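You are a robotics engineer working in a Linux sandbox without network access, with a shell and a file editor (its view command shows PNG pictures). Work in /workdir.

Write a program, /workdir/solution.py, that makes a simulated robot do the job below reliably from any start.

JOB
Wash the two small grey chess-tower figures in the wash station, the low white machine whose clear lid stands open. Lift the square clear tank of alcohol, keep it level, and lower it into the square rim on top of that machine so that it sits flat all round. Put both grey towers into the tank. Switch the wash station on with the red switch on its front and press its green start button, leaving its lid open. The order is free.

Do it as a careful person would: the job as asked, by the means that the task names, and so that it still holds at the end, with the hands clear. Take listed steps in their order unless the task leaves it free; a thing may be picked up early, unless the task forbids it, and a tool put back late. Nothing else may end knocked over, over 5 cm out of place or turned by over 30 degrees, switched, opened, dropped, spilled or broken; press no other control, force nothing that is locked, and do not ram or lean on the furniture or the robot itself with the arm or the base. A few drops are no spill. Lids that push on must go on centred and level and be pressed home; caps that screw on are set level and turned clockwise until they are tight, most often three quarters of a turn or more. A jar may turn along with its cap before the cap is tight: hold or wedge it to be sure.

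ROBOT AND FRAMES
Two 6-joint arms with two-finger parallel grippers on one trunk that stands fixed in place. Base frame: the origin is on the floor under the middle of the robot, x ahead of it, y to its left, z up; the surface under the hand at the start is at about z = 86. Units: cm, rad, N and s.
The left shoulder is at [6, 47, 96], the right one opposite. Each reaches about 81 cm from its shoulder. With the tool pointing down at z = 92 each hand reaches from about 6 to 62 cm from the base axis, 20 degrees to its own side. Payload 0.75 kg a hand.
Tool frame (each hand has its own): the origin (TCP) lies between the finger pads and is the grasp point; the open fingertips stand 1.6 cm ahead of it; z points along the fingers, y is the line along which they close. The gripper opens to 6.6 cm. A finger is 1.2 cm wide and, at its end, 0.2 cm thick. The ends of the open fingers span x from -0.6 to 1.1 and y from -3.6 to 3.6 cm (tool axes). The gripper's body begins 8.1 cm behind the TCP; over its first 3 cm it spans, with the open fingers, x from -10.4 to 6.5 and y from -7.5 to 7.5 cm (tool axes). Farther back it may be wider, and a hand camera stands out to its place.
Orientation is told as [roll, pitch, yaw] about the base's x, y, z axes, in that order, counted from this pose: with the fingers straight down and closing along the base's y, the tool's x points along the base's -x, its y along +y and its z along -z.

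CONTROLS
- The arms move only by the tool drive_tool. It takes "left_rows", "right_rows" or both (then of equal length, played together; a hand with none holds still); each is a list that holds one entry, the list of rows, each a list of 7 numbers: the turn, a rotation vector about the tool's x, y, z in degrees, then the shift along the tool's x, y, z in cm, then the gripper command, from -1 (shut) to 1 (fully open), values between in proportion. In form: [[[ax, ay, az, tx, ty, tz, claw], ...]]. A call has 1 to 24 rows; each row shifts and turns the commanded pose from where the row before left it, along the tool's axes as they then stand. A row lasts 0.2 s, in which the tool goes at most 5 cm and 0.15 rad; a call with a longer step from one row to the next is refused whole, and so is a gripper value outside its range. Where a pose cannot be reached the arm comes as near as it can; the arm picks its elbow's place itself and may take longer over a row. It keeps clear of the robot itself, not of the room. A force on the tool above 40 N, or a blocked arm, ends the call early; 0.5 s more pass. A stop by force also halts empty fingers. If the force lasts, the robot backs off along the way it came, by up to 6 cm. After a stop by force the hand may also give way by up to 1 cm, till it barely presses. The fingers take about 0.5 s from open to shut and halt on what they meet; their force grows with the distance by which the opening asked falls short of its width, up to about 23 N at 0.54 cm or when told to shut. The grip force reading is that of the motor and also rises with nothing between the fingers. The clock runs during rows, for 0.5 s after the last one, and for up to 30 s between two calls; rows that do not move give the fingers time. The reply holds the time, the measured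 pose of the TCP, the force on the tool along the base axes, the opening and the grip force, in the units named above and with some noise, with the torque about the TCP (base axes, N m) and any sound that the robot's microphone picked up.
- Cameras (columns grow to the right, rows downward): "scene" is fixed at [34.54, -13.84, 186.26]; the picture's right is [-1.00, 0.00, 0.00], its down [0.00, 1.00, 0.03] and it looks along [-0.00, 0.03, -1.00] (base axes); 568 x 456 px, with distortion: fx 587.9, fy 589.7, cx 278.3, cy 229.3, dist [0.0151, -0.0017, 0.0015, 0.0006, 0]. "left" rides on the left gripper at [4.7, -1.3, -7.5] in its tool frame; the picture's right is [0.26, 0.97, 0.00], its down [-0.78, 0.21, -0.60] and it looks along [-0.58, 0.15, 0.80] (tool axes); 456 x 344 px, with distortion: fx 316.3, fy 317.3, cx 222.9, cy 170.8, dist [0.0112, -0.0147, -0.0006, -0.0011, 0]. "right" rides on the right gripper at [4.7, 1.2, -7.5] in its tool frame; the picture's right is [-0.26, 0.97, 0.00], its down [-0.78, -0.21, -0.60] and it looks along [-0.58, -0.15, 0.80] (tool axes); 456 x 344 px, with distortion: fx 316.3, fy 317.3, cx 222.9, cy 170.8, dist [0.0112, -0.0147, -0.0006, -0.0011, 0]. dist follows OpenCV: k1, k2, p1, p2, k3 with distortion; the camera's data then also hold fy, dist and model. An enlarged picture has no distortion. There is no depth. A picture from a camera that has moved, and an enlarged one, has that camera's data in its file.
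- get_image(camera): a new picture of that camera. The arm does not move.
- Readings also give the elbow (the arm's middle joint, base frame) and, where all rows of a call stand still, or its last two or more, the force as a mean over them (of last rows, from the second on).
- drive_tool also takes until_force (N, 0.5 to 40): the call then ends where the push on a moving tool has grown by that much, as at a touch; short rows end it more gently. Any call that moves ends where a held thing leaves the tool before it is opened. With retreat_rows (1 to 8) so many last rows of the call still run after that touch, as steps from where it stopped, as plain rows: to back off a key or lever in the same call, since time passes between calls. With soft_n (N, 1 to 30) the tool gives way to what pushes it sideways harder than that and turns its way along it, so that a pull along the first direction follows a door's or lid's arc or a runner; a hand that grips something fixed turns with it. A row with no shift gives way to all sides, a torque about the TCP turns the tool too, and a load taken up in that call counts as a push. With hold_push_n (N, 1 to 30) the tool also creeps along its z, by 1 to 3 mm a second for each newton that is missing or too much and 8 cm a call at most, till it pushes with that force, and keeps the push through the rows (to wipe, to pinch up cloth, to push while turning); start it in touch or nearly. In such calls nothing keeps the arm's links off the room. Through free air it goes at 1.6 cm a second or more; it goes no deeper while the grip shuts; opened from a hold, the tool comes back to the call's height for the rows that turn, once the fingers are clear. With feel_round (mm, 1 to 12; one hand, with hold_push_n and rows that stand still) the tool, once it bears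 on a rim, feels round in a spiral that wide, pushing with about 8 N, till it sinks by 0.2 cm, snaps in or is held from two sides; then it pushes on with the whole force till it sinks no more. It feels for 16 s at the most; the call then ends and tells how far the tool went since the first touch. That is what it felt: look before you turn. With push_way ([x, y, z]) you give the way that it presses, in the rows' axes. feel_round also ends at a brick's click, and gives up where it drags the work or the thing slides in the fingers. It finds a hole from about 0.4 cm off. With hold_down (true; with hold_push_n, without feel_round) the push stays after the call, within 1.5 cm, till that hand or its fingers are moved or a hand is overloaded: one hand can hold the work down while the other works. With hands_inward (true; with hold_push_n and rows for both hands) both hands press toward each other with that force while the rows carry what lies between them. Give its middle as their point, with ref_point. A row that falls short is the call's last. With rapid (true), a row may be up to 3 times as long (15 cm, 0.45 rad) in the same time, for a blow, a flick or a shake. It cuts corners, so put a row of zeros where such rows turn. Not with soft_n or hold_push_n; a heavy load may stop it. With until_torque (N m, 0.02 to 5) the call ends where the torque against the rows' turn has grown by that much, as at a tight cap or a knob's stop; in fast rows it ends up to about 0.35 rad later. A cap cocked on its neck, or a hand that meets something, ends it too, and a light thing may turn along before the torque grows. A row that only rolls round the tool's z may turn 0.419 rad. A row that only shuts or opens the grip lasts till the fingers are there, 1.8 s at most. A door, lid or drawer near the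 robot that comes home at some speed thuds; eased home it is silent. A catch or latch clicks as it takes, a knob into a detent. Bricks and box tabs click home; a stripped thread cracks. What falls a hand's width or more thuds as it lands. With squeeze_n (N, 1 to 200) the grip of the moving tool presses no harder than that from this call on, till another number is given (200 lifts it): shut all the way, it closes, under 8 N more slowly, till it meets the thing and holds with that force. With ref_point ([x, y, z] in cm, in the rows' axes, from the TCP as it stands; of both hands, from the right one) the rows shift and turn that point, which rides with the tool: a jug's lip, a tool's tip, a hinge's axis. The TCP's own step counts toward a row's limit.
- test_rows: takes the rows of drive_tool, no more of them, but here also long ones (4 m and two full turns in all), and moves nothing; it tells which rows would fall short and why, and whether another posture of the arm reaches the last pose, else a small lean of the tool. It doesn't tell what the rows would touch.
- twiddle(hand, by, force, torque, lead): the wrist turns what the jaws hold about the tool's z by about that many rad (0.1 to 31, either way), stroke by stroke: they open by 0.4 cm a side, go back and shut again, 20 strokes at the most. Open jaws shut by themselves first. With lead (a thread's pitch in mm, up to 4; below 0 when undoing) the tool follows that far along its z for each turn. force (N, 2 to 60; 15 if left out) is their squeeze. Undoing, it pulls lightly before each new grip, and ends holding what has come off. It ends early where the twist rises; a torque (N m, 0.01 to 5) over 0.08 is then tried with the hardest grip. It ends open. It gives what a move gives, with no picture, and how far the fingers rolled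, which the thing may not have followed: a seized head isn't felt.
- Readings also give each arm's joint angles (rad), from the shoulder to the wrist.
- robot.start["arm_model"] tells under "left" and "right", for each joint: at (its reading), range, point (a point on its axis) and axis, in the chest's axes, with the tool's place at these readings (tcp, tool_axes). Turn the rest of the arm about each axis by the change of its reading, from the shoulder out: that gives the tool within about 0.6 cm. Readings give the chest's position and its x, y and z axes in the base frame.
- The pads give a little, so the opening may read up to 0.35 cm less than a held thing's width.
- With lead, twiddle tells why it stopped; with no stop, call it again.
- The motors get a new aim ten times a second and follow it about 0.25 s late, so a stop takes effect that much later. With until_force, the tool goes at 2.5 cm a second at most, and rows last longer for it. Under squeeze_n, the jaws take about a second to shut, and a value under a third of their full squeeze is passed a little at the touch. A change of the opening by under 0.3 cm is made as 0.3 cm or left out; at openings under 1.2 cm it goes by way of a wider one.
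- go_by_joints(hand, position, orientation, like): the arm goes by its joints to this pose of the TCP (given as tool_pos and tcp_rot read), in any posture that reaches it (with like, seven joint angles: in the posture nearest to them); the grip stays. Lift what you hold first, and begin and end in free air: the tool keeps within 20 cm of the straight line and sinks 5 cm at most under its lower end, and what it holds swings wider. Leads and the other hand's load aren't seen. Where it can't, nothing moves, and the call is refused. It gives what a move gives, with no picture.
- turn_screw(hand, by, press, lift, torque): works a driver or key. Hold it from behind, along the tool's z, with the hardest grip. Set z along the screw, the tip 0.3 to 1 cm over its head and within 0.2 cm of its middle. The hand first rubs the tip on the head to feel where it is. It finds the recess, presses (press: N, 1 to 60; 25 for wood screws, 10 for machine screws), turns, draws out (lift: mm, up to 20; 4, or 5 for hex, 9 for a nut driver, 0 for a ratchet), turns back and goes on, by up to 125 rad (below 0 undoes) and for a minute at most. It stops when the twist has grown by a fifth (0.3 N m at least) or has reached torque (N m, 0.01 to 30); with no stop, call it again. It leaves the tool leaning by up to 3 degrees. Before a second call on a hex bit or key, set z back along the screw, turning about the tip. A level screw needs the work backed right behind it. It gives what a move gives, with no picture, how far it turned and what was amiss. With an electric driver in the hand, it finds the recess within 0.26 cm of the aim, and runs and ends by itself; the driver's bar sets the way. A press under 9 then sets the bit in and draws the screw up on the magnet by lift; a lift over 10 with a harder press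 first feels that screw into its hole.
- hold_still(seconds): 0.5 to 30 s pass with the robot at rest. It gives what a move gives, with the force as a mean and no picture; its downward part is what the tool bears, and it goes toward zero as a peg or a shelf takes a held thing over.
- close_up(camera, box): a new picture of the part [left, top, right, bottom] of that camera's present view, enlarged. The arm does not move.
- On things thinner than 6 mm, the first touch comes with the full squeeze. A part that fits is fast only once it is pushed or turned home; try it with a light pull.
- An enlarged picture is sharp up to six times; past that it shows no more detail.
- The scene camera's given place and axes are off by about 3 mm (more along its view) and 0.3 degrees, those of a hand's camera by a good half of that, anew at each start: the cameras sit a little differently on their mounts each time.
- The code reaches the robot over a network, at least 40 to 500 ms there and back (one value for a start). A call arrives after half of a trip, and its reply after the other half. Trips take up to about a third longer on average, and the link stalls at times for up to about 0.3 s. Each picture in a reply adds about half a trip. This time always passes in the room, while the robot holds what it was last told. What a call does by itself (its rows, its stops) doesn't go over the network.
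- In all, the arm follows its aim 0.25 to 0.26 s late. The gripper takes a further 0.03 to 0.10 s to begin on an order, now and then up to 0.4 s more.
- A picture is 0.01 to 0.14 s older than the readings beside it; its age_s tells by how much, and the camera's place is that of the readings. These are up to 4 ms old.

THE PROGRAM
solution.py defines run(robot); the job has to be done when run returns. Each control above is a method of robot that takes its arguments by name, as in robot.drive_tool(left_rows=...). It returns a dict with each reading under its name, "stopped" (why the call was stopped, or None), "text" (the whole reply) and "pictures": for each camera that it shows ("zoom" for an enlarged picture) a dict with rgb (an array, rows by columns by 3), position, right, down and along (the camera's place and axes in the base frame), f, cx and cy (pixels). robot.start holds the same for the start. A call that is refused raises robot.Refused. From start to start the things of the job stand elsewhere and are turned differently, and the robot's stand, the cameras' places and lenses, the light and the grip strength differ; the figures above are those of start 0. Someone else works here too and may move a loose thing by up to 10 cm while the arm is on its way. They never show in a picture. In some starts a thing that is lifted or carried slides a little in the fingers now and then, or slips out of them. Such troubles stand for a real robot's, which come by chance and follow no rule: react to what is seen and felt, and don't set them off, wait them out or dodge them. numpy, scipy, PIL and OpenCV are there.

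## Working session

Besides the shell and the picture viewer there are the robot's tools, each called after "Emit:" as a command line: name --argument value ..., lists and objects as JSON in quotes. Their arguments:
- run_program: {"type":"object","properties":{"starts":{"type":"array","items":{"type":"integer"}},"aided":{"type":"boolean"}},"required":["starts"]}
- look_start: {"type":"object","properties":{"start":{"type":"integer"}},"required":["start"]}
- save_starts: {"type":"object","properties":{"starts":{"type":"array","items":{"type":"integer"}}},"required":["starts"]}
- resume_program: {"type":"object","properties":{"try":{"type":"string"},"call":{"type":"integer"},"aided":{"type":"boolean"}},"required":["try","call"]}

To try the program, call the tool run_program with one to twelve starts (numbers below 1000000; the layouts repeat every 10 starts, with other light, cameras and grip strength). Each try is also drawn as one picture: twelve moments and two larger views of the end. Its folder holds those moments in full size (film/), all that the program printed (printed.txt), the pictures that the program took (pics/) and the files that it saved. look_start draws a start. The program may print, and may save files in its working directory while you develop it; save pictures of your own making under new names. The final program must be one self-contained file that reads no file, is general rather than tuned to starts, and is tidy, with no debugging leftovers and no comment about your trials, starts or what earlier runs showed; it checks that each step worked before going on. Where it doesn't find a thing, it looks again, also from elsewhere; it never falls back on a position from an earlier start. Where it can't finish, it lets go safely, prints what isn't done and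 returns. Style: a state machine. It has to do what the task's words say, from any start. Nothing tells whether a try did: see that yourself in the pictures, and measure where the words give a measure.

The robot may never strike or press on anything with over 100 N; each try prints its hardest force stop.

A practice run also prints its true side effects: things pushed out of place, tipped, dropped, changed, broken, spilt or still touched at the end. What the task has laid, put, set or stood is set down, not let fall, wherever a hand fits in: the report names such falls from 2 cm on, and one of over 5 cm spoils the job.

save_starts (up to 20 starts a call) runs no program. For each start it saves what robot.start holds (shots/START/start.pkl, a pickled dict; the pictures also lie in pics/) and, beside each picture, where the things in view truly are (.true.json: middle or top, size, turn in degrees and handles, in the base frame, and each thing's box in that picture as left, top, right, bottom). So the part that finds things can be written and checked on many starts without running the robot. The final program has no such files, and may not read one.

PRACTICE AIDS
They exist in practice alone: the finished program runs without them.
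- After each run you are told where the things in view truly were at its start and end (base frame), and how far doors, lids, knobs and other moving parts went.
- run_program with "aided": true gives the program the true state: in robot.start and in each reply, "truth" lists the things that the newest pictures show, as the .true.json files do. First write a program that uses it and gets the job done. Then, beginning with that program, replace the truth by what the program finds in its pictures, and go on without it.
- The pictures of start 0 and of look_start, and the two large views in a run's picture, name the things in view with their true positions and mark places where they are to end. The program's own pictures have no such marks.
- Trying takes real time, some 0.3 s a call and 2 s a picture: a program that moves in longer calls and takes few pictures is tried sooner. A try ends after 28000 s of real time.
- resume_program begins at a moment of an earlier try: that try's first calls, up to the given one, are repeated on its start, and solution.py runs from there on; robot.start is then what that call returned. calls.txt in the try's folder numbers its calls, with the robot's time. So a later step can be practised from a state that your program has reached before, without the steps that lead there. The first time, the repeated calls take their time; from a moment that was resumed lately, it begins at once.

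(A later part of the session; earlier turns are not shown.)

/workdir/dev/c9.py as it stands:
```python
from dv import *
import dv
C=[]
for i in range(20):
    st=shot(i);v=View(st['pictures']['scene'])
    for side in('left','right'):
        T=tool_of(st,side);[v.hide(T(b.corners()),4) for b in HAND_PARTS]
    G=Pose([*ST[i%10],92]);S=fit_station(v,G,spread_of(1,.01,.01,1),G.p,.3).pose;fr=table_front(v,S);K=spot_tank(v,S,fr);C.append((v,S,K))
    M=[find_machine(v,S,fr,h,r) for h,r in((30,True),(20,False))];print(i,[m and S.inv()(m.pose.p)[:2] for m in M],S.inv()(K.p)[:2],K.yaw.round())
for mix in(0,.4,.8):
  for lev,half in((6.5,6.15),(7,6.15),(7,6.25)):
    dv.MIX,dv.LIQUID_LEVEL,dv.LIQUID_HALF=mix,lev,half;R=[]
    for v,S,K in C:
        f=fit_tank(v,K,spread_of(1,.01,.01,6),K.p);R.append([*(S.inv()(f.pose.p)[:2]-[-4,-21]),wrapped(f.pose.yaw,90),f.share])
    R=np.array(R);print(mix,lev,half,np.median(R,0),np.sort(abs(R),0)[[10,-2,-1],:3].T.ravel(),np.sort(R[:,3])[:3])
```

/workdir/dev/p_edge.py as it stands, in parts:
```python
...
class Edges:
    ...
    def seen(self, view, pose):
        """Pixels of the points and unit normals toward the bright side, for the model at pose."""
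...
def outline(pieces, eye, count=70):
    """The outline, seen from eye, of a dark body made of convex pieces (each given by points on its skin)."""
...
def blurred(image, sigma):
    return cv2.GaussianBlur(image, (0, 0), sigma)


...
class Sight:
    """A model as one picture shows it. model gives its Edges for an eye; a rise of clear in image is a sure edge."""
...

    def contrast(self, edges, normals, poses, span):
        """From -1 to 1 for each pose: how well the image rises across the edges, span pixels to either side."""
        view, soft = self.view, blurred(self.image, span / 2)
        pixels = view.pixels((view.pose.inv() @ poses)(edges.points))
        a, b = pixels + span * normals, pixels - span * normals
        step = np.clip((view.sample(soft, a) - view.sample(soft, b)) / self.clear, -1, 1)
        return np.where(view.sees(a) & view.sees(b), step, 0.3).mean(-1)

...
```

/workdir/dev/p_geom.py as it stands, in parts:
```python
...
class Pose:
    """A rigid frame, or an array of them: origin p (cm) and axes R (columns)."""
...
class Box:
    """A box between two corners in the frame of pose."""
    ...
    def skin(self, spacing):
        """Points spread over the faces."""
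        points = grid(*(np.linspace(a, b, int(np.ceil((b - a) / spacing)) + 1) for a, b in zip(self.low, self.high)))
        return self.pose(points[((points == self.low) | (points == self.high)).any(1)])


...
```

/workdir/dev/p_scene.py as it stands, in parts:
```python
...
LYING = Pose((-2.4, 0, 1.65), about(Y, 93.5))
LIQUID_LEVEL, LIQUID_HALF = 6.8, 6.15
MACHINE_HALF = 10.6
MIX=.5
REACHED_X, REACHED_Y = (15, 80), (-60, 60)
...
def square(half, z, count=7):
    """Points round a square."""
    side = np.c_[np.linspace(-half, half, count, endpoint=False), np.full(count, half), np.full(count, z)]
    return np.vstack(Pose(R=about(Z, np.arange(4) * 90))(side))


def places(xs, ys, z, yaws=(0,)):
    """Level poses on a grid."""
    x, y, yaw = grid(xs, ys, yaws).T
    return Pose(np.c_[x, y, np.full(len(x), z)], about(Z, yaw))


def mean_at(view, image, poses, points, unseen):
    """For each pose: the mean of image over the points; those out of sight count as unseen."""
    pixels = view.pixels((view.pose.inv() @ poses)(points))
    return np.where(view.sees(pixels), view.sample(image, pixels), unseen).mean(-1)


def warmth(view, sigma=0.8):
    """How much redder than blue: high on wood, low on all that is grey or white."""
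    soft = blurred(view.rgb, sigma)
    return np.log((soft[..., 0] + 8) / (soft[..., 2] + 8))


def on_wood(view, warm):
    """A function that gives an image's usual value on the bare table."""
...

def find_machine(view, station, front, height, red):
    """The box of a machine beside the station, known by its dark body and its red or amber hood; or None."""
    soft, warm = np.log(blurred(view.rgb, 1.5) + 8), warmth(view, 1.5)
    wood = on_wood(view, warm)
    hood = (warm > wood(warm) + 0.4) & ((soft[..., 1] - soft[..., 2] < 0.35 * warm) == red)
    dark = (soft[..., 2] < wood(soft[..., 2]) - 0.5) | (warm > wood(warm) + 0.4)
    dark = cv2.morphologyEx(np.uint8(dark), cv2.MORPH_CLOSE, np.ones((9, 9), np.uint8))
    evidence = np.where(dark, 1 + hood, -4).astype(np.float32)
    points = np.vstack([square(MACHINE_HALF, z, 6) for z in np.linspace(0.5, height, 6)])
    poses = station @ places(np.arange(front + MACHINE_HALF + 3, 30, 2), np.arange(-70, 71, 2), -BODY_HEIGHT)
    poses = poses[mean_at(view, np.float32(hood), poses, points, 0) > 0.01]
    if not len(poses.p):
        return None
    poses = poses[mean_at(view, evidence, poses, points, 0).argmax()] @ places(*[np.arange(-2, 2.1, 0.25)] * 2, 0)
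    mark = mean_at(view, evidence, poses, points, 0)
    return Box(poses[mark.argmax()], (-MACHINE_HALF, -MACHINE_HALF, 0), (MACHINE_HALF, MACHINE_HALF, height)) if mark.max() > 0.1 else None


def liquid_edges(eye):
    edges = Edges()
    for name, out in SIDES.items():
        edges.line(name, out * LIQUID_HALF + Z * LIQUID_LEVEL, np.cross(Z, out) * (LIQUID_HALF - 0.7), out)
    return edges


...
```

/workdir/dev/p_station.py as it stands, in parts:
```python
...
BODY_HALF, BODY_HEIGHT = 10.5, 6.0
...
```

View /workdir/dev/m.png

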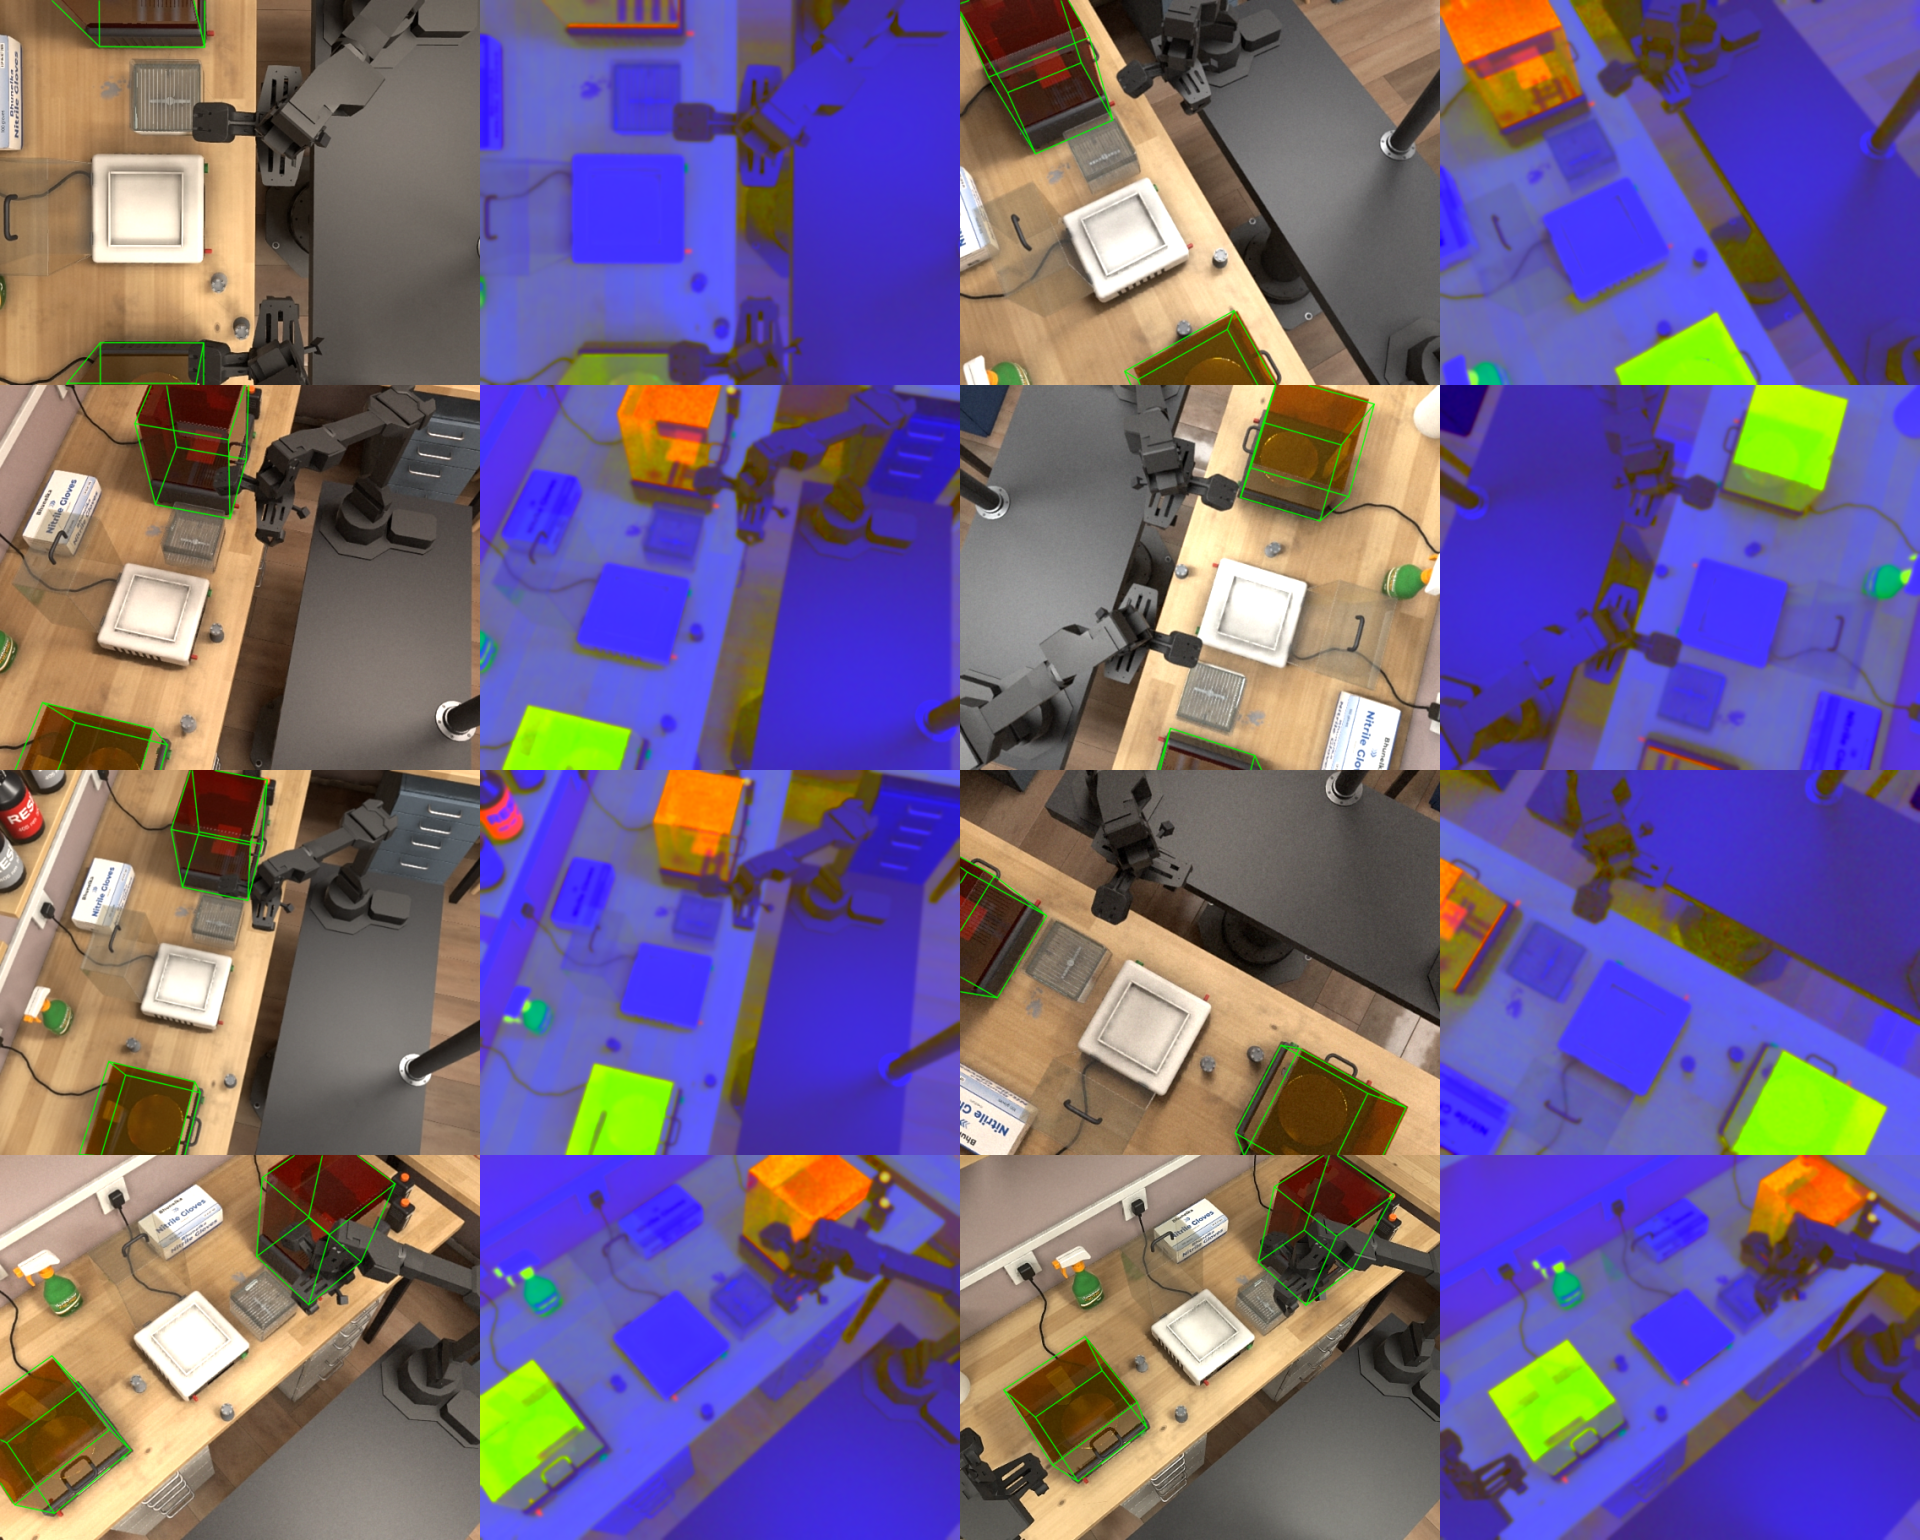

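```bash
cd /workdir/dev; python - <<'E'
s=open('p_scene.py').read()
a=s.index('def find_machine');b=s.index('def liquid_edges')
s=s[:a]+'''def find_machines(view, station, front):
    """Boxes round the dark machines beside the station: the printer with its red hood, the amber curing chamber."""
    wood = on_wood(view, warmth(view, 1.5))
    r, g, b = (level - wood(level) for level in np.log(blurred(view.rgb, 1.5) + 8).transpose(2, 0, 1))
    amber = g - b > 0.55
    evidence = np.where((g < -0.55) | amber, 1, -3).astype(np.float32)
    boxes = []
    for hood, height in (((r - g > 0.35) & (g - b < 0.3), 30), (amber, 20)):
        points = np.vstack([square(MACHINE_HALF, z, 8) for z in np.linspace(0.5, height, 10)])
        poses = station @ places(np.arange(front + MACHINE_HALF + 4, 16, 2), np.arange(-70, 71, 2), -BODY_HEIGHT)
        poses = poses[mean_at(view, np.float32(hood), poses, points, 0) > 0.005]
        if len(poses.p):
            near = np.arange(-2, 2.1, 0.25)
            poses = poses[mean_at(view, evidence + 2 * hood, poses, points, 0).argmax()] @ places(near, near, 0)
            mark = mean_at(view, evidence, poses, points, 0)
            half = MACHINE_HALF + 0.3
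            boxes += [Box(poses[mark.argmax()], (-half, -half, 0), (half, half, height))] * int(mark.max() > 0.02)
    return boxes


'''+s[b:]
s=s.replace('6.8, 6.15\nMACHINE_HALF = 10.6\nMIX=.5','7.0, 6.28\nMACHINE_HALF = 10.4').replace('MIX *','0.4 *')
open('p_scene.py','w').write(s)
s=open('c9.py').read()
s=s.replace("M=[find_machine(v,S,fr,h,r) for h,r in((30,True),(20,False))]","M=find_machines(v,S,fr)").replace('(0,.4,.8)','(.4,)').replace('((6.5,6.15),(7,6.15),(7,6.25))','((7,6.3),(7,6.35),(7.2,6.3))')
open('c9.py','w').write(s)
E
python c9.py | sed 's/np.float64//g;s/array//g'
```

```text
0 [([ -0.1, -42.5])] [ -3.5 -21. ] -0.0
1 [([ -0.35, -54.  ]), ([ 0.65, 40.  ])] [ -3.5 -24. ] 0.0
2 [([  5.4, -52. ]), ([ 0.65, 42.75])] [ -4. -22.] -0.0
3 [([  3.65, -42.75]), ([-0.1, 40. ])] [ -3.5 -21. ] -0.0
4 [([ -0.1, -43. ]), ([ 0.15, 37.5 ])] [ -3.5 -21. ] 0.0
5 [([  0.15, -46.  ]), ([-0.1 , 41.25])] [ -3.5 -21. ] -0.0
6 [([  0.15, -50.  ]), ([-0.1, 38.5])] [ -3.5 -20. ] 0.0
7 [([  0.15, -46.  ]), ([-0.1, 44. ])] [ -4.5 -21. ] 0.0
8 [([  4.15, -55.25]), ([-0.1 , 41.25])] [ -4.5 -19. ] 0.0
9 [([  0.4 , -44.25]), ([ 0.15, 42.5 ])] [ -4.5 -21. ] -0.0
10 [([  4.4, -47. ]), ([-0.1, 44. ])] [ -4. -20.] -0.0
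11 [([  2.4, -44. ]), ([ 0.15, 44.25])] [ -3.5 -21. ] 0.0
12 [([  0.15, -50.  ]), ([ 0.4, 37.5])] [ -3.5 -21. ] 0.0
13 [([  1.15, -42.5 ]), ([ 1.9, 40.5])] [ -4.5 -21. ] 0.0
14 [([  7.4, -52.5]), ([ 8.15, 40.  ])] [ -5. -19.] -0.0
15 [([  7.9, -56. ])] [ -5. -17.] -30.0
16 [([  0.4, -46. ]), ([-0.1, 41.5])] [ -4.5 -21. ] -0.0
17 [([  3.65, -46.  ]), ([ 1.9 , 41.75])] [ -3.5 -19. ] -0.0
18 [([  0.15, -42.25]), ([-0.1 , 39.75])] [ -3.5 -20. ] 0.0
19 [([  4.15, -48.  ]), ([ 0.15, 42.  ])] [ -3.5 -20. ] 0.0
0.4 7 6.3 [ 0.01  0.01 -0.01  0.85] [ 0.1   0.33  0.5   0.07  0.28  2.01  0.19  0.48 21.99] [0.37 0.6  0.75]
0.4 7 6.35 [ 0.07 -0.01 -0.07  0.91] [ 0.09  0.28  0.52  0.06  0.2   1.94  0.18  1.62 22.18] [0.36 0.64 0.76]
0.4 7.2 6.3 [-0.02  0.07 -0.01  0.88] [ 0.07  0.32  0.59  0.08  0.22  2.1   0.17  0.86 22.37] [0.37 0.66 0.75]
```

```bash
cd /workdir/dev; python - <<'E'
s=open('p_scene.py').read()
a=s.index('def find_machines');b=s.index('def liquid_edges')
s=s[:a]+'''def find_machines(view, station, front):
    """Boxes round the dark machines beside the station: the printer with its red hood, the amber curing chamber."""
    wood = on_wood(view, warmth(view, 1.5))
    r, g, b = (level - wood(level) for level in np.log(blurred(view.rgb, 1.0) + 8).transpose(2, 0, 1))
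    amber = g - b > 0.55
    dark = np.float32((g < -0.6) | amber)
    boxes = []
    for hood, height in (((r - g > 0.35) & (g - b < 0.3), 30), (amber, 20)):
        shape = Box(Pose(), (-MACHINE_HALF, -MACHINE_HALF, 0.5), (MACHINE_HALF, MACHINE_HALF, height))
        poses = station @ places(np.arange(front + MACHINE_HALF + 4, 16, 2), np.arange(-70, 71, 2), -BODY_HEIGHT)
        poses = poses[mean_at(view, np.float32(hood), poses, shape.skin(4), 0) > 0.005]
        if len(poses.p):
            rough = poses[mean_at(view, 3 * dark - 2, poses, shape.skin(4), 0).argmax()]
            sight = Sight(view, -dark, lambda eye: outline([shape.skin(1)], eye, 120), 0.8)
            for reach, step, span in ((12, 1, 6), (1.5, 0.25, 2)):
                poses = rough @ places(*[np.arange(-reach, reach + 0.1, step)] * 2, 0)
                edges = sight.edges(rough)
                rough = poses[sight.contrast(edges, edges.seen(view, rough)[1], poses, span, 0).argmax()]
            boxes.append(Box(rough, shape.low - 0.4, shape.high + 0.4))
    return boxes


'''+s[b:]
s=s.replace('7.0, 6.28','7.1, 6.33').replace('MACHINE_HALF = 10.4','MACHINE_HALF = 10.3')
open('p_scene.py','w').write(s)
s=open('p_edge.py').read()
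s=s.replace('def contrast(self, edges, normals, poses, span):','def contrast(self, edges, normals, poses, span, unseen=0.3):').replace('step, 0.3).mean','step, unseen).mean')
open('p_edge.py','w').write(s)
s=open('c9.py').read()
s=s.replace('((7,6.3),(7,6.35),(7.2,6.3))','((7.1,6.33),)')
open('c9.py','w').write(s)
E
python c9.py | sed 's/np.float64//g;s/array//g'
```

```text
0 [([ -0.45, -42.25])] [ -3.5 -21. ] -0.0
1 [([  0.05, -44.5 ]), ([-0.45, 38.25])] [ -3.5 -24. ] 0.0
2 [([  4.55, -42.5 ]), ([  6.05, -55.5 ])] [ -4. -22.] -0.0
3 [([ -0.2 , -42.75]), ([-0.45, 36.  ])] [ -3.5 -21. ] -0.0
4 [([-0.45, 37.  ]), ([-0.95, 37.  ])] [ -3.5 -21. ] 0.0
5 [([  0.3, -42.5]), ([-0.45, 37.5 ])] [ -3.5 -21. ] -0.0
6 [([  0.05, -43.25]), ([-0.7 , 38.25])] [ -3.5 -20. ] 0.0
7 [([  0.05, -42.  ]), ([-0.45, 37.25])] [ -4.5 -21. ] 0.0
8 [([  2.3, -42.5]), ([-0.7, 38. ])] [ -4.5 -19. ] 0.0
9 [([  0.05, -42.25]), ([-0.2, 37.5])] [ -4.5 -21. ] -0.0
10 [([  0.05, -42.5 ]), ([  0.05, -42.5 ])] [ -4. -19.] -0.0
11 [([  0.3, -42.5]), ([ -0.95, -42.25])] [ -3.5 -21. ] 0.0
12 [([  0.05, -42.75]), ([-0.45, 38.5 ])] [ -3.5 -21. ] 0.0
13 [([  0.8 , -42.25]), ([-0.45, 36.25])] [ -4.5 -21. ] 0.0
14 [([ -0.2 , -42.75]), ([  8.3, -52.5])] [ -5. -19.] -0.0
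15 [([  0.55, -44.  ]), ([-0.7 , 37.75])] [ -5. -17.] -30.0
16 [([  0.05, -42.  ]), ([-0.45, 37.5 ])] [ -4.5 -21. ] -0.0
17 [([  2.8, -42. ]), ([-1.2, 37.5])] [ -3.5 -19. ] -0.0
18 [([ -0.2, -42. ]), ([-0.2 , 37.25])] [ -3.5 -20. ] 0.0
19 [([  1.3, -42.5]), ([-1.2 , 37.75])] [ -3.5 -20. ] 0.0
0.4 7.1 6.33 [ 0.05  0.04 -0.02  0.89] [ 0.09  0.29  0.53  0.06  0.16  2.01  0.24  0.77 21.91] [0.34 0.76 0.77]
```

```bash
cd /workdir/dev; ls -la . old; wc -l p_*.py
```

```text
.:
total 14040
drwxr-xr-x 3 agent agent    4096 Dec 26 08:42 .
drwxr-xr-x 7 agent agent    4096 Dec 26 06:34 ..
-rw-r--r-- 1 agent agent    1138 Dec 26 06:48 a1.py
-rw-r--r-- 1 agent agent     701 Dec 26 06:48 a2.py
-rw-r--r-- 1 agent agent    1944 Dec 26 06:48 a3.py
-rw-r--r-- 1 agent agent     490 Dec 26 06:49 a4.py
-rw-r--r-- 1 agent agent    1106 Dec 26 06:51 a5.py
-rw-r--r-- 1 agent agent    1016 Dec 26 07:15 a6.py
-rw-r--r-- 1 agent agent     951 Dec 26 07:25 b1.py
-rw-r--r-- 1 agent agent     896 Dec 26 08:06 b2.py
-rw-r--r-- 1 agent agent     670 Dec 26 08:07 b3.py
-rw-r--r-- 1 agent agent    1870 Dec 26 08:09 b4.py
-rw-r--r-- 1 agent agent    2040 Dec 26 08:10 b4b.py
-rw-r--r-- 1 agent agent     726 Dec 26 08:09 b5.py
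-rw-r--r-- 1 agent agent    1190 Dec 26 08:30 c1.py
-rw-r--r-- 1 agent agent     642 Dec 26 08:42 c10.py
-rw-r--r-- 1 agent agent     849 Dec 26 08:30 c2.py
-rw-r--r-- 1 agent agent     546 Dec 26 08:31 c3.py
-rw-r--r-- 1 agent agent    1277 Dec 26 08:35 c4.py
-rw-r--r-- 1 agent agent    1266 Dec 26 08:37 c5.py
-rw-r--r-- 1 agent agent    1228 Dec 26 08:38 c6.py
-rw-r--r-- 1 agent agent    1021 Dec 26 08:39 c7.py
-rw-r--r-- 1 agent agent    1319 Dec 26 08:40 c8.py
-rw-r--r-- 1 agent agent     827 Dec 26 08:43 c9.py
-rw-r--r-- 1 agent agent    2903 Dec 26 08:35 dv.py
-rw-r--r-- 1 agent agent    1132 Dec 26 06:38 e1.py
-rw-r--r-- 1 agent agent    1168 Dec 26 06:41 e2.py
-rw-r--r-- 1 agent agent    1338 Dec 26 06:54 e3.py
-rw-r--r-- 1 agent agent    1416 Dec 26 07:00 e4.py
-rw-r--r-- 1 agent agent    2908 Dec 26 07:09 e5.py
-rw-r--r-- 1 agent agent    8301 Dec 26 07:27 e6.py
-rw-r--r-- 1 agent agent     879 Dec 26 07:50 e7.py
-rw-r--r-- 1 agent agent     276 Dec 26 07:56 e8.py
-rw-r--r-- 1 agent agent    7069 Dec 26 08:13 e9.py
-rw-r--r-- 1 agent agent  429819 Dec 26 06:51 fits.pkl
-rw-r--r-- 1 agent agent    1095 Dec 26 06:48 kin0.py
-rw-r--r-- 1 agent agent    2330 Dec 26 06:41 lib0.py
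-rw-r--r-- 1 agent agent 4165962 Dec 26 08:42 m.png
-rw-r--r-- 1 agent agent 1779512 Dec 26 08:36 m1.png
-rw-r--r-- 1 agent agent     779 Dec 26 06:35 mont.py
drwxr-xr-x 2 agent agent    4096 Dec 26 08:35 old
-rw-r--r-- 1 agent agent    9508 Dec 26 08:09 p_arm.py
-rw-r--r-- 1 agent agent    7831 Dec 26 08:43 p_edge.py
-rw-r--r-- 1 agent agent    5732 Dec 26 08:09 p_geom.py
-rw-r--r-- 1 agent agent     137 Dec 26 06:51 p_head.py
-rw-r--r-- 1 agent agent    2443 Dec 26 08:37 p_panel.py
-rw-r--r-- 1 agent agent    1930 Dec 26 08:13 p_room.py
-rw-r--r-- 1 agent agent    6030 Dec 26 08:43 p_scene.py
-rw-r--r-- 1 agent agent    2400 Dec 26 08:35 p_station.py
-rw-r--r-- 1 agent agent    1498 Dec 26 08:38 pf.pkl
-rw-r--r-- 1 agent agent 2244259 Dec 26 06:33 scenes0.png
-rw-r--r-- 1 agent agent 2361851 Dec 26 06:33 scenes1.png
-rw-r--r-- 1 agent agent 2345229 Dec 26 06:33 scenes2.png
-rw-r--r-- 1 agent agent  793847 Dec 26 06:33 scenes3.png
-rw-r--r-- 1 agent agent    1154 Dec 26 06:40 v0.py
-rw-r--r-- 1 agent agent    3840 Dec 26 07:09 x_arm.py
-rw-r--r-- 1 agent agent    2857 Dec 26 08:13 x_base.py
-rw-r--r-- 1 agent agent    1689 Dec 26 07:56 x_log.py

old:
total 44
drwxr-xr-x 2 agent agent 4096 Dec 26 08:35 .
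drwxr-xr-x 3 agent agent 4096 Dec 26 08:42 ..
-rw-r--r-- 1 agent agent 2621 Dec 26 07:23 p_arm.py
-rw-r--r-- 1 agent agent 5155 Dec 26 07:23 p_edge.py
-rw-r--r-- 1 agent agent 5068 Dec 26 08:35 p_edge1.py
-rw-r--r-- 1 agent agent 3932 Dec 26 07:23 p_geom.py
-rw-r--r-- 1 agent agent  137 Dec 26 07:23 p_head.py
-rw-r--r-- 1 agent agent 1495 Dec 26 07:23 p_station.py
-rw-r--r-- 1 agent agent 2700 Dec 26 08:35 p_station1.py
  204 p_arm.py
  150 p_edge.py
  154 p_geom.py
    6 p_head.py
   54 p_panel.py
   49 p_room.py
  121 p_scene.py
   52 p_station.py
  790 total
```

```bash
cd /workdir/dev; cat p_head.py p_geom.py p_edge.py
```

```text
import cv2
import numpy as np
from scipy.optimize import least_squares
from scipy.spatial.transform import Rotation

X, Y, Z = np.eye(3)


# ---------------------------------------------------------------- geometry

def unit(v):
    return v / np.linalg.norm(v, axis=-1, keepdims=True)


def turn(rotvec):
    """Rotation matrices of rotation vectors."""
    rotvec = np.asarray(rotvec, float)
    return Rotation.from_rotvec(rotvec.reshape(-1, 3)).as_matrix().reshape(rotvec.shape + (3,))


def about(axis, degrees):
    return turn(np.radians(degrees)[..., None] * axis)


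def rotvec_of(matrix):
    return Rotation.from_matrix(matrix.reshape(-1, 3, 3)).as_rotvec().reshape(matrix.shape[:-1])


def rotated(R, v):
    return (R @ v[..., None])[..., 0]


def wrapped(angle, period):
    return (angle + period / 2) % period - period / 2


def grid(*axes):
    """All combinations of the given values, one per row."""
    return np.stack(np.meshgrid(*axes, indexing="ij"), -1).reshape(-1, len(axes)).astype(float)


class Pose:
    """A rigid frame, or an array of them: origin p (cm) and axes R (columns)."""

    def __init__(self, p=(0, 0, 0), R=np.eye(3)):
        shape = np.broadcast_shapes(np.shape(p)[:-1], np.shape(R)[:-2])
        self.p = np.broadcast_to(p, shape + (3,)).astype(float)
        self.R = np.broadcast_to(R, shape + (3, 3)).astype(float)

    def __getitem__(self, index):
        return Pose(self.p[index], self.R[index])

    def __matmul__(self, other):
        return Pose(rotated(self.R, other.p) + self.p, self.R @ other.R)

    def __call__(self, points):
        turned = np.asarray(points, float) @ self.R.swapaxes(-1, -2)
        return turned + (self.p if np.ndim(points) == 1 else self.p[..., None, :])

    def inv(self):
        back = self.R.swapaxes(-1, -2)
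        return Pose(-rotated(back, self.p), back)

    def shifted(self, by):
        return Pose(self.p + by, self.R)

    def nudged(self, x, pivot=None):
        """Turned by x[3:] about pivot (default: the origin) and shifted by x[:3], in the parent's axes."""
        pivot = self.p if pivot is None else pivot
        W = turn(x[..., 3:])
        return Pose(rotated(W, self.p - pivot) + pivot + x[..., :3], W @ self.R)

    def minus(self, other):
        """The nudge that takes other here."""
        return np.concatenate([self.p - other.p, rotvec_of(self.R @ other.R.swapaxes(-1, -2))], -1)

    @property
    def yaw(self):
        return np.degrees(np.arctan2(self.R[..., 1, 0], self.R[..., 0, 0]))

    @property
    def tilt(self):
        return np.degrees(np.arccos(np.clip(self.R[..., 2, 2], -1, 1)))


class Box:
    """A box between two corners in the frame of pose."""

    def __init__(self, pose, low, high):
        self.pose, self.low, self.high = pose, np.array(low, float), np.array(high, float)

    def distance(self, points):
        """Negative inside."""
        local = self.pose.inv()(points)
        beyond = np.maximum(self.low - local, local - self.high)
        return np.linalg.norm(np.maximum(beyond, 0), axis=-1) + np.minimum(beyond.max(-1), 0)

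    def corners(self):
        return self.pose(grid(*zip(self.low, self.high)))

    def skin(self, spacing):
        """Points spread over the faces."""
        points = grid(*(np.linspace(a, b, int(np.ceil((b - a) / spacing)) + 1) for a, b in zip(self.low, self.high)))
        return self.pose(points[((points == self.low) | (points == self.high)).any(1)])


class View:
    """A picture with its camera."""

    def __init__(self, picture):
        self.rgb = np.asarray(picture["rgb"], np.float32)
        axes = np.array([picture["right"], picture["down"], picture["along"]]).T
        self.pose = Pose(picture["position"], Rotation.from_matrix(axes).as_matrix())
        self.f = np.array([picture["f"], picture.get("fy", picture["f"])])
        self.c = np.array([picture["cx"], picture["cy"]])
        self.dist = np.array(picture.get("dist", np.zeros(5)), float)
        self.size = np.array(self.rgb.shape[1::-1])
        self.free = np.ones(self.rgb.shape[:2], np.uint8)

    def distort(self, n):
        k1, k2, p1, p2, _ = self.dist
        x, y = n[..., 0], n[..., 1]
        r = np.minimum(x * x + y * y, 1.5)
        g = 1 + k1 * r + k2 * r * r
        return np.stack([x * g + 2 * p1 * x * y + p2 * (r + 2 * x * x),
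                         y * g + p1 * (r + 2 * y * y) + 2 * p2 * x * y], -1)

    def pixels(self, local):
        """Pixels of points given in the camera's own axes."""
        n = np.clip(local[..., :2] / np.maximum(local[..., 2:], 0.3), -20, 20)
        return self.distort(n) * self.f + self.c

    def project(self, points):
        return self.pixels(self.pose.inv()(points))

    def rays(self, pixels):
        n = (np.asarray(pixels, float) - self.c) / self.f
        n = 2 * n - self.distort(n)
        return unit(np.concatenate([n, np.ones_like(n[..., :1])], -1)) @ self.pose.R.T

    def on_plane(self, pixels, z):
        d = self.rays(pixels)
        return self.pose.p + d * (z - self.pose.p[2]) / d[..., 2:]

    def sample(self, image, pixels, outside=0):
        flat = np.asarray(pixels, np.float32).reshape(-1, 1, 2)
        columns = 1024
        padded = np.resize(flat, (-(-len(flat) // columns) * columns, 1, 2)).reshape(-1, columns, 2)
        values = cv2.remap(image, padded, None, cv2.INTER_LINEAR, borderValue=outside)
        return values.reshape(-1, *image.shape[2:])[:len(flat)].reshape(pixels.shape[:-1] + image.shape[2:])

    def sees(self, pixels):
        return self.sample(self.free, pixels) > 0

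    def hide(self, points, margin=0):
        """Marks the outline of these points (base frame) as hidden."""
        hull = cv2.convexHull(np.int32(self.project(points)))
        cv2.fillConvexPoly(self.free, hull, 0)
        if margin:
            cv2.polylines(self.free, [hull], True, 0, int(2 * margin))


# ---------------------------------------------------------------- fitting edge models to pictures

class Edges:
    """Points on a model's edges, each with its edge's direction and the side on which the picture is brighter."""

    def __init__(self):
        self.points, self.along, self.bright = np.zeros((3, 0, 3))
        self.names = np.array([], str)

    def add(self, name, points, along, bright, keep=True):
        points, along, bright, keep = np.broadcast_arrays(points, along, bright, np.reshape(keep, (-1, 1)))
        keep = keep[:, 0]
        self.points = np.vstack([self.points, points[keep]])
        self.along = np.vstack([self.along, unit(along[keep])])
        self.bright = np.vstack([self.bright, unit(bright[keep])])
        self.names = np.r_[self.names, [name] * keep.sum()]
        return self

    def line(self, name, middle, half, bright, count=24, keep=None):
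        points = np.linspace(middle - half, middle + half, count)
        return self.add(name, points, half, bright, keep(points) if keep else True)

    def seen(self, view, pose):
        """Pixels of the points and unit normals toward the bright side, for the model at pose."""
        pixels = view.project(pose(self.points))
        t = unit(view.project(pose(self.points + 0.05 * self.along)) - pixels + 1e-9)
        normals = np.stack([-t[:, 1], t[:, 0]], -1)
        side = view.project(pose(self.points + 0.05 * self.bright)) - pixels
        return pixels, normals * np.where((side * normals).sum(1) < 0, -1, 1)[:, None]


def outline(pieces, eye, count=70):
    """The outline, seen from eye, of a dark body made of convex pieces (each given by points on its skin)."""
    points = np.vstack(pieces)
    axes = Rotation.align_vectors([points.mean(0) - eye], [Z])[0].as_matrix()
    local = (points - eye) @ axes
    flat = local[:, :2] / local[:, 2:]
    scale = 480 / np.ptp(flat, axis=0).max()
    corner = flat.min(0) - 10 / scale
    dots = (flat - corner) * scale
    mask = np.zeros((500, 500), np.uint8)
    for piece in np.split(dots, np.cumsum([len(p) for p in pieces])[:-1]):
        cv2.fillConvexPoly(mask, cv2.convexHull(np.int32(piece + 0.5)), 1)
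    border = max(cv2.findContours(mask, cv2.RETR_EXTERNAL, cv2.CHAIN_APPROX_NONE)[0], key=len)[:, 0]
    k = np.linspace(0, len(border), count, endpoint=False).astype(int)
    along = np.c_[border[(k + 8) % len(border)] - border[k - 8], np.zeros(count)]
    depth = local[np.linalg.norm(border[k, None] - dots, axis=-1).argmin(1), 2:]
    lifted = eye + depth * np.c_[border[k] / scale + corner, np.ones(count)] @ axes.T
    return Edges().add("outline", lifted, along @ axes.T, np.cross(Z, along) @ axes.T)


def blurred(image, sigma):
    return cv2.GaussianBlur(image, (0, 0), sigma)


def spread_of(xy, z, tilt, yaw):
    """How far a pose may be off, from cm and degrees."""
    return np.r_[xy, xy, z, np.radians([tilt, tilt, yaw])]


class Sight:
    """A model as one picture shows it. model gives its Edges for an eye; a rise of clear in image is a sure edge."""

    def __init__(self, view, image, model, clear):
        self.view, self.image, self.model, self.clear = view, image, model, clear

    def edges(self, pose):
        return self.model(pose.inv()(self.view.pose.p))

    def contrast(self, edges, normals, poses, span, unseen=0.3):
        """From -1 to 1 for each pose: how well the image rises across the edges, span pixels to either side."""
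        view, soft = self.view, blurred(self.image, span / 2)
        pixels = view.pixels((view.pose.inv() @ poses)(edges.points))
        a, b = pixels + span * normals, pixels - span * normals
        step = np.clip((view.sample(soft, a) - view.sample(soft, b)) / self.clear, -1, 1)
        return np.where(view.sees(a) & view.sees(b), step, unseen).mean(-1)

    def search(self, pose, spread, pivot, spans, seed=0):
        """A shrinking random search for the pose with the most contrast."""
        rng = np.random.default_rng(seed)
        edges = self.edges(pose)
        normals = edges.seen(self.view, pose)[1]
        mean, cov = np.zeros(6), np.eye(6)
        for span in np.repeat(spans, 2):
            x = rng.multivariate_normal(mean, cov, 400)
            score = self.contrast(edges, normals, pose.nudged(x * spread, pivot), span) - 0.004 * (x ** 2).sum(1)
            best = x[np.argsort(-score)[:30]]
            mean, cov = best.mean(0), 1.5 * np.cov(best.T) + 0.1 * cov
        return pose.nudged(mean * spread, pivot)

    def locate(self, pose, reach):
        """Finds, for each edge point, the steepest rise within reach pixels of it."""
        self.found = self.edges(pose)
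        pixels, self.normals = self.found.seen(self.view, pose)
        steps = np.arange(-reach - 1.5, reach + 1.51, 0.25)
        probes = pixels[:, None] + self.normals[:, None] * steps[:, None]
        t = np.stack([self.normals[:, 1], -self.normals[:, 0]], -1)[:, None]
        profile = np.mean([self.view.sample(self.image, probes + k * t) for k in (-3, -1.5, 0, 1.5, 3)], 0)
        slope, steps = profile[:, 4:] - profile[:, :-4], steps[2:-2]
        peaks = (slope >= np.roll(slope, 1, 1)) & (slope >= np.roll(slope, -1, 1)) & (np.abs(steps) <= reach)
        k = (peaks * slope * (1 - 0.6 * (steps / reach) ** 2)).argmax(1)[:, None]
        rows = np.arange(len(pixels))[:, None]
        near = np.clip(k + np.arange(-4, 5), 0, len(steps) - 1)
        mass = np.maximum(slope[rows, near] - 0.7 * slope[rows, k], 0) + 1e-9
        self.pixels = pixels + self.normals * ((mass * steps[near]).sum(1) / mass.sum(1))[:, None]
        self.visible = self.view.sees(probes[:, 0]) & self.view.sees(probes[:, -1])
        self.weight = np.clip((peaks * slope)[rows, k][:, 0] / self.clear - 0.3, 0, 1) * self.visible

    def misses(self, poses):
        return ((self.view.project(poses(self.found.points)) - self.pixels) * self.normals).sum(-1)


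class Fit:
    """Least squares on the edges found near a model's, held to a prior pose by its spread about pivot."""

    def __init__(self, sights, pose, prior, spread, pivot, reaches):
        x = pose.minus(prior)
        x[:3] = pose.p - prior.nudged(x * [0, 0, 0, 1, 1, 1], pivot).p
        for reach in reaches:
            for sight in sights:
                sight.locate(pose, reach)
            weight = np.concatenate([sight.weight for sight in sights])
            for _ in range(4):
                trials = prior.nudged(x + 1e-4 * np.eye(7, 6, -1), pivot)
                misses = np.hstack([sight.misses(trials) for sight in sights])
                slopes = (misses[1:] - misses[0]) / 1e-4
                w = weight / (1 + (misses[0] / (0.3 * reach)) ** 2) ** 2 / 4
                stiffness = slopes * w @ slopes.T + np.diag(spread ** -2.0)
                x = x - np.linalg.solve(stiffness, slopes @ (w * misses[0]) + x / spread ** 2)
            pose = prior.nudged(x, pivot)
        self.pose, self.miss, self.doubt = pose, misses[0], np.sqrt(np.diag(np.linalg.inv(stiffness)))
        self.points = np.vstack([sight.found.points for sight in sights])
        self.names = np.concatenate([sight.found.names for sight in sights])
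        self.visible = np.concatenate([sight.visible for sight in sights])
        self.hit = (weight > 0.5) & (np.abs(self.miss) < reaches[-1] / 2)
        self.share = self.hit.sum() / max(self.visible.sum(), 1)


def best_fit(rough, sights, guess, spread, pivot, spans, reaches, enough=0.9, tries=4):
    """The best of some fits, each from a coarse search in the rough sight."""
    best = None
    for seed in range(tries):
        fit = Fit(sights, rough.search(guess, spread, pivot, spans, seed), guess, 2 * spread, pivot, reaches)
        if best is None or fit.hit.sum() > best.hit.sum():
            best = fit
        if best.share > enough:
            break
    return best
```

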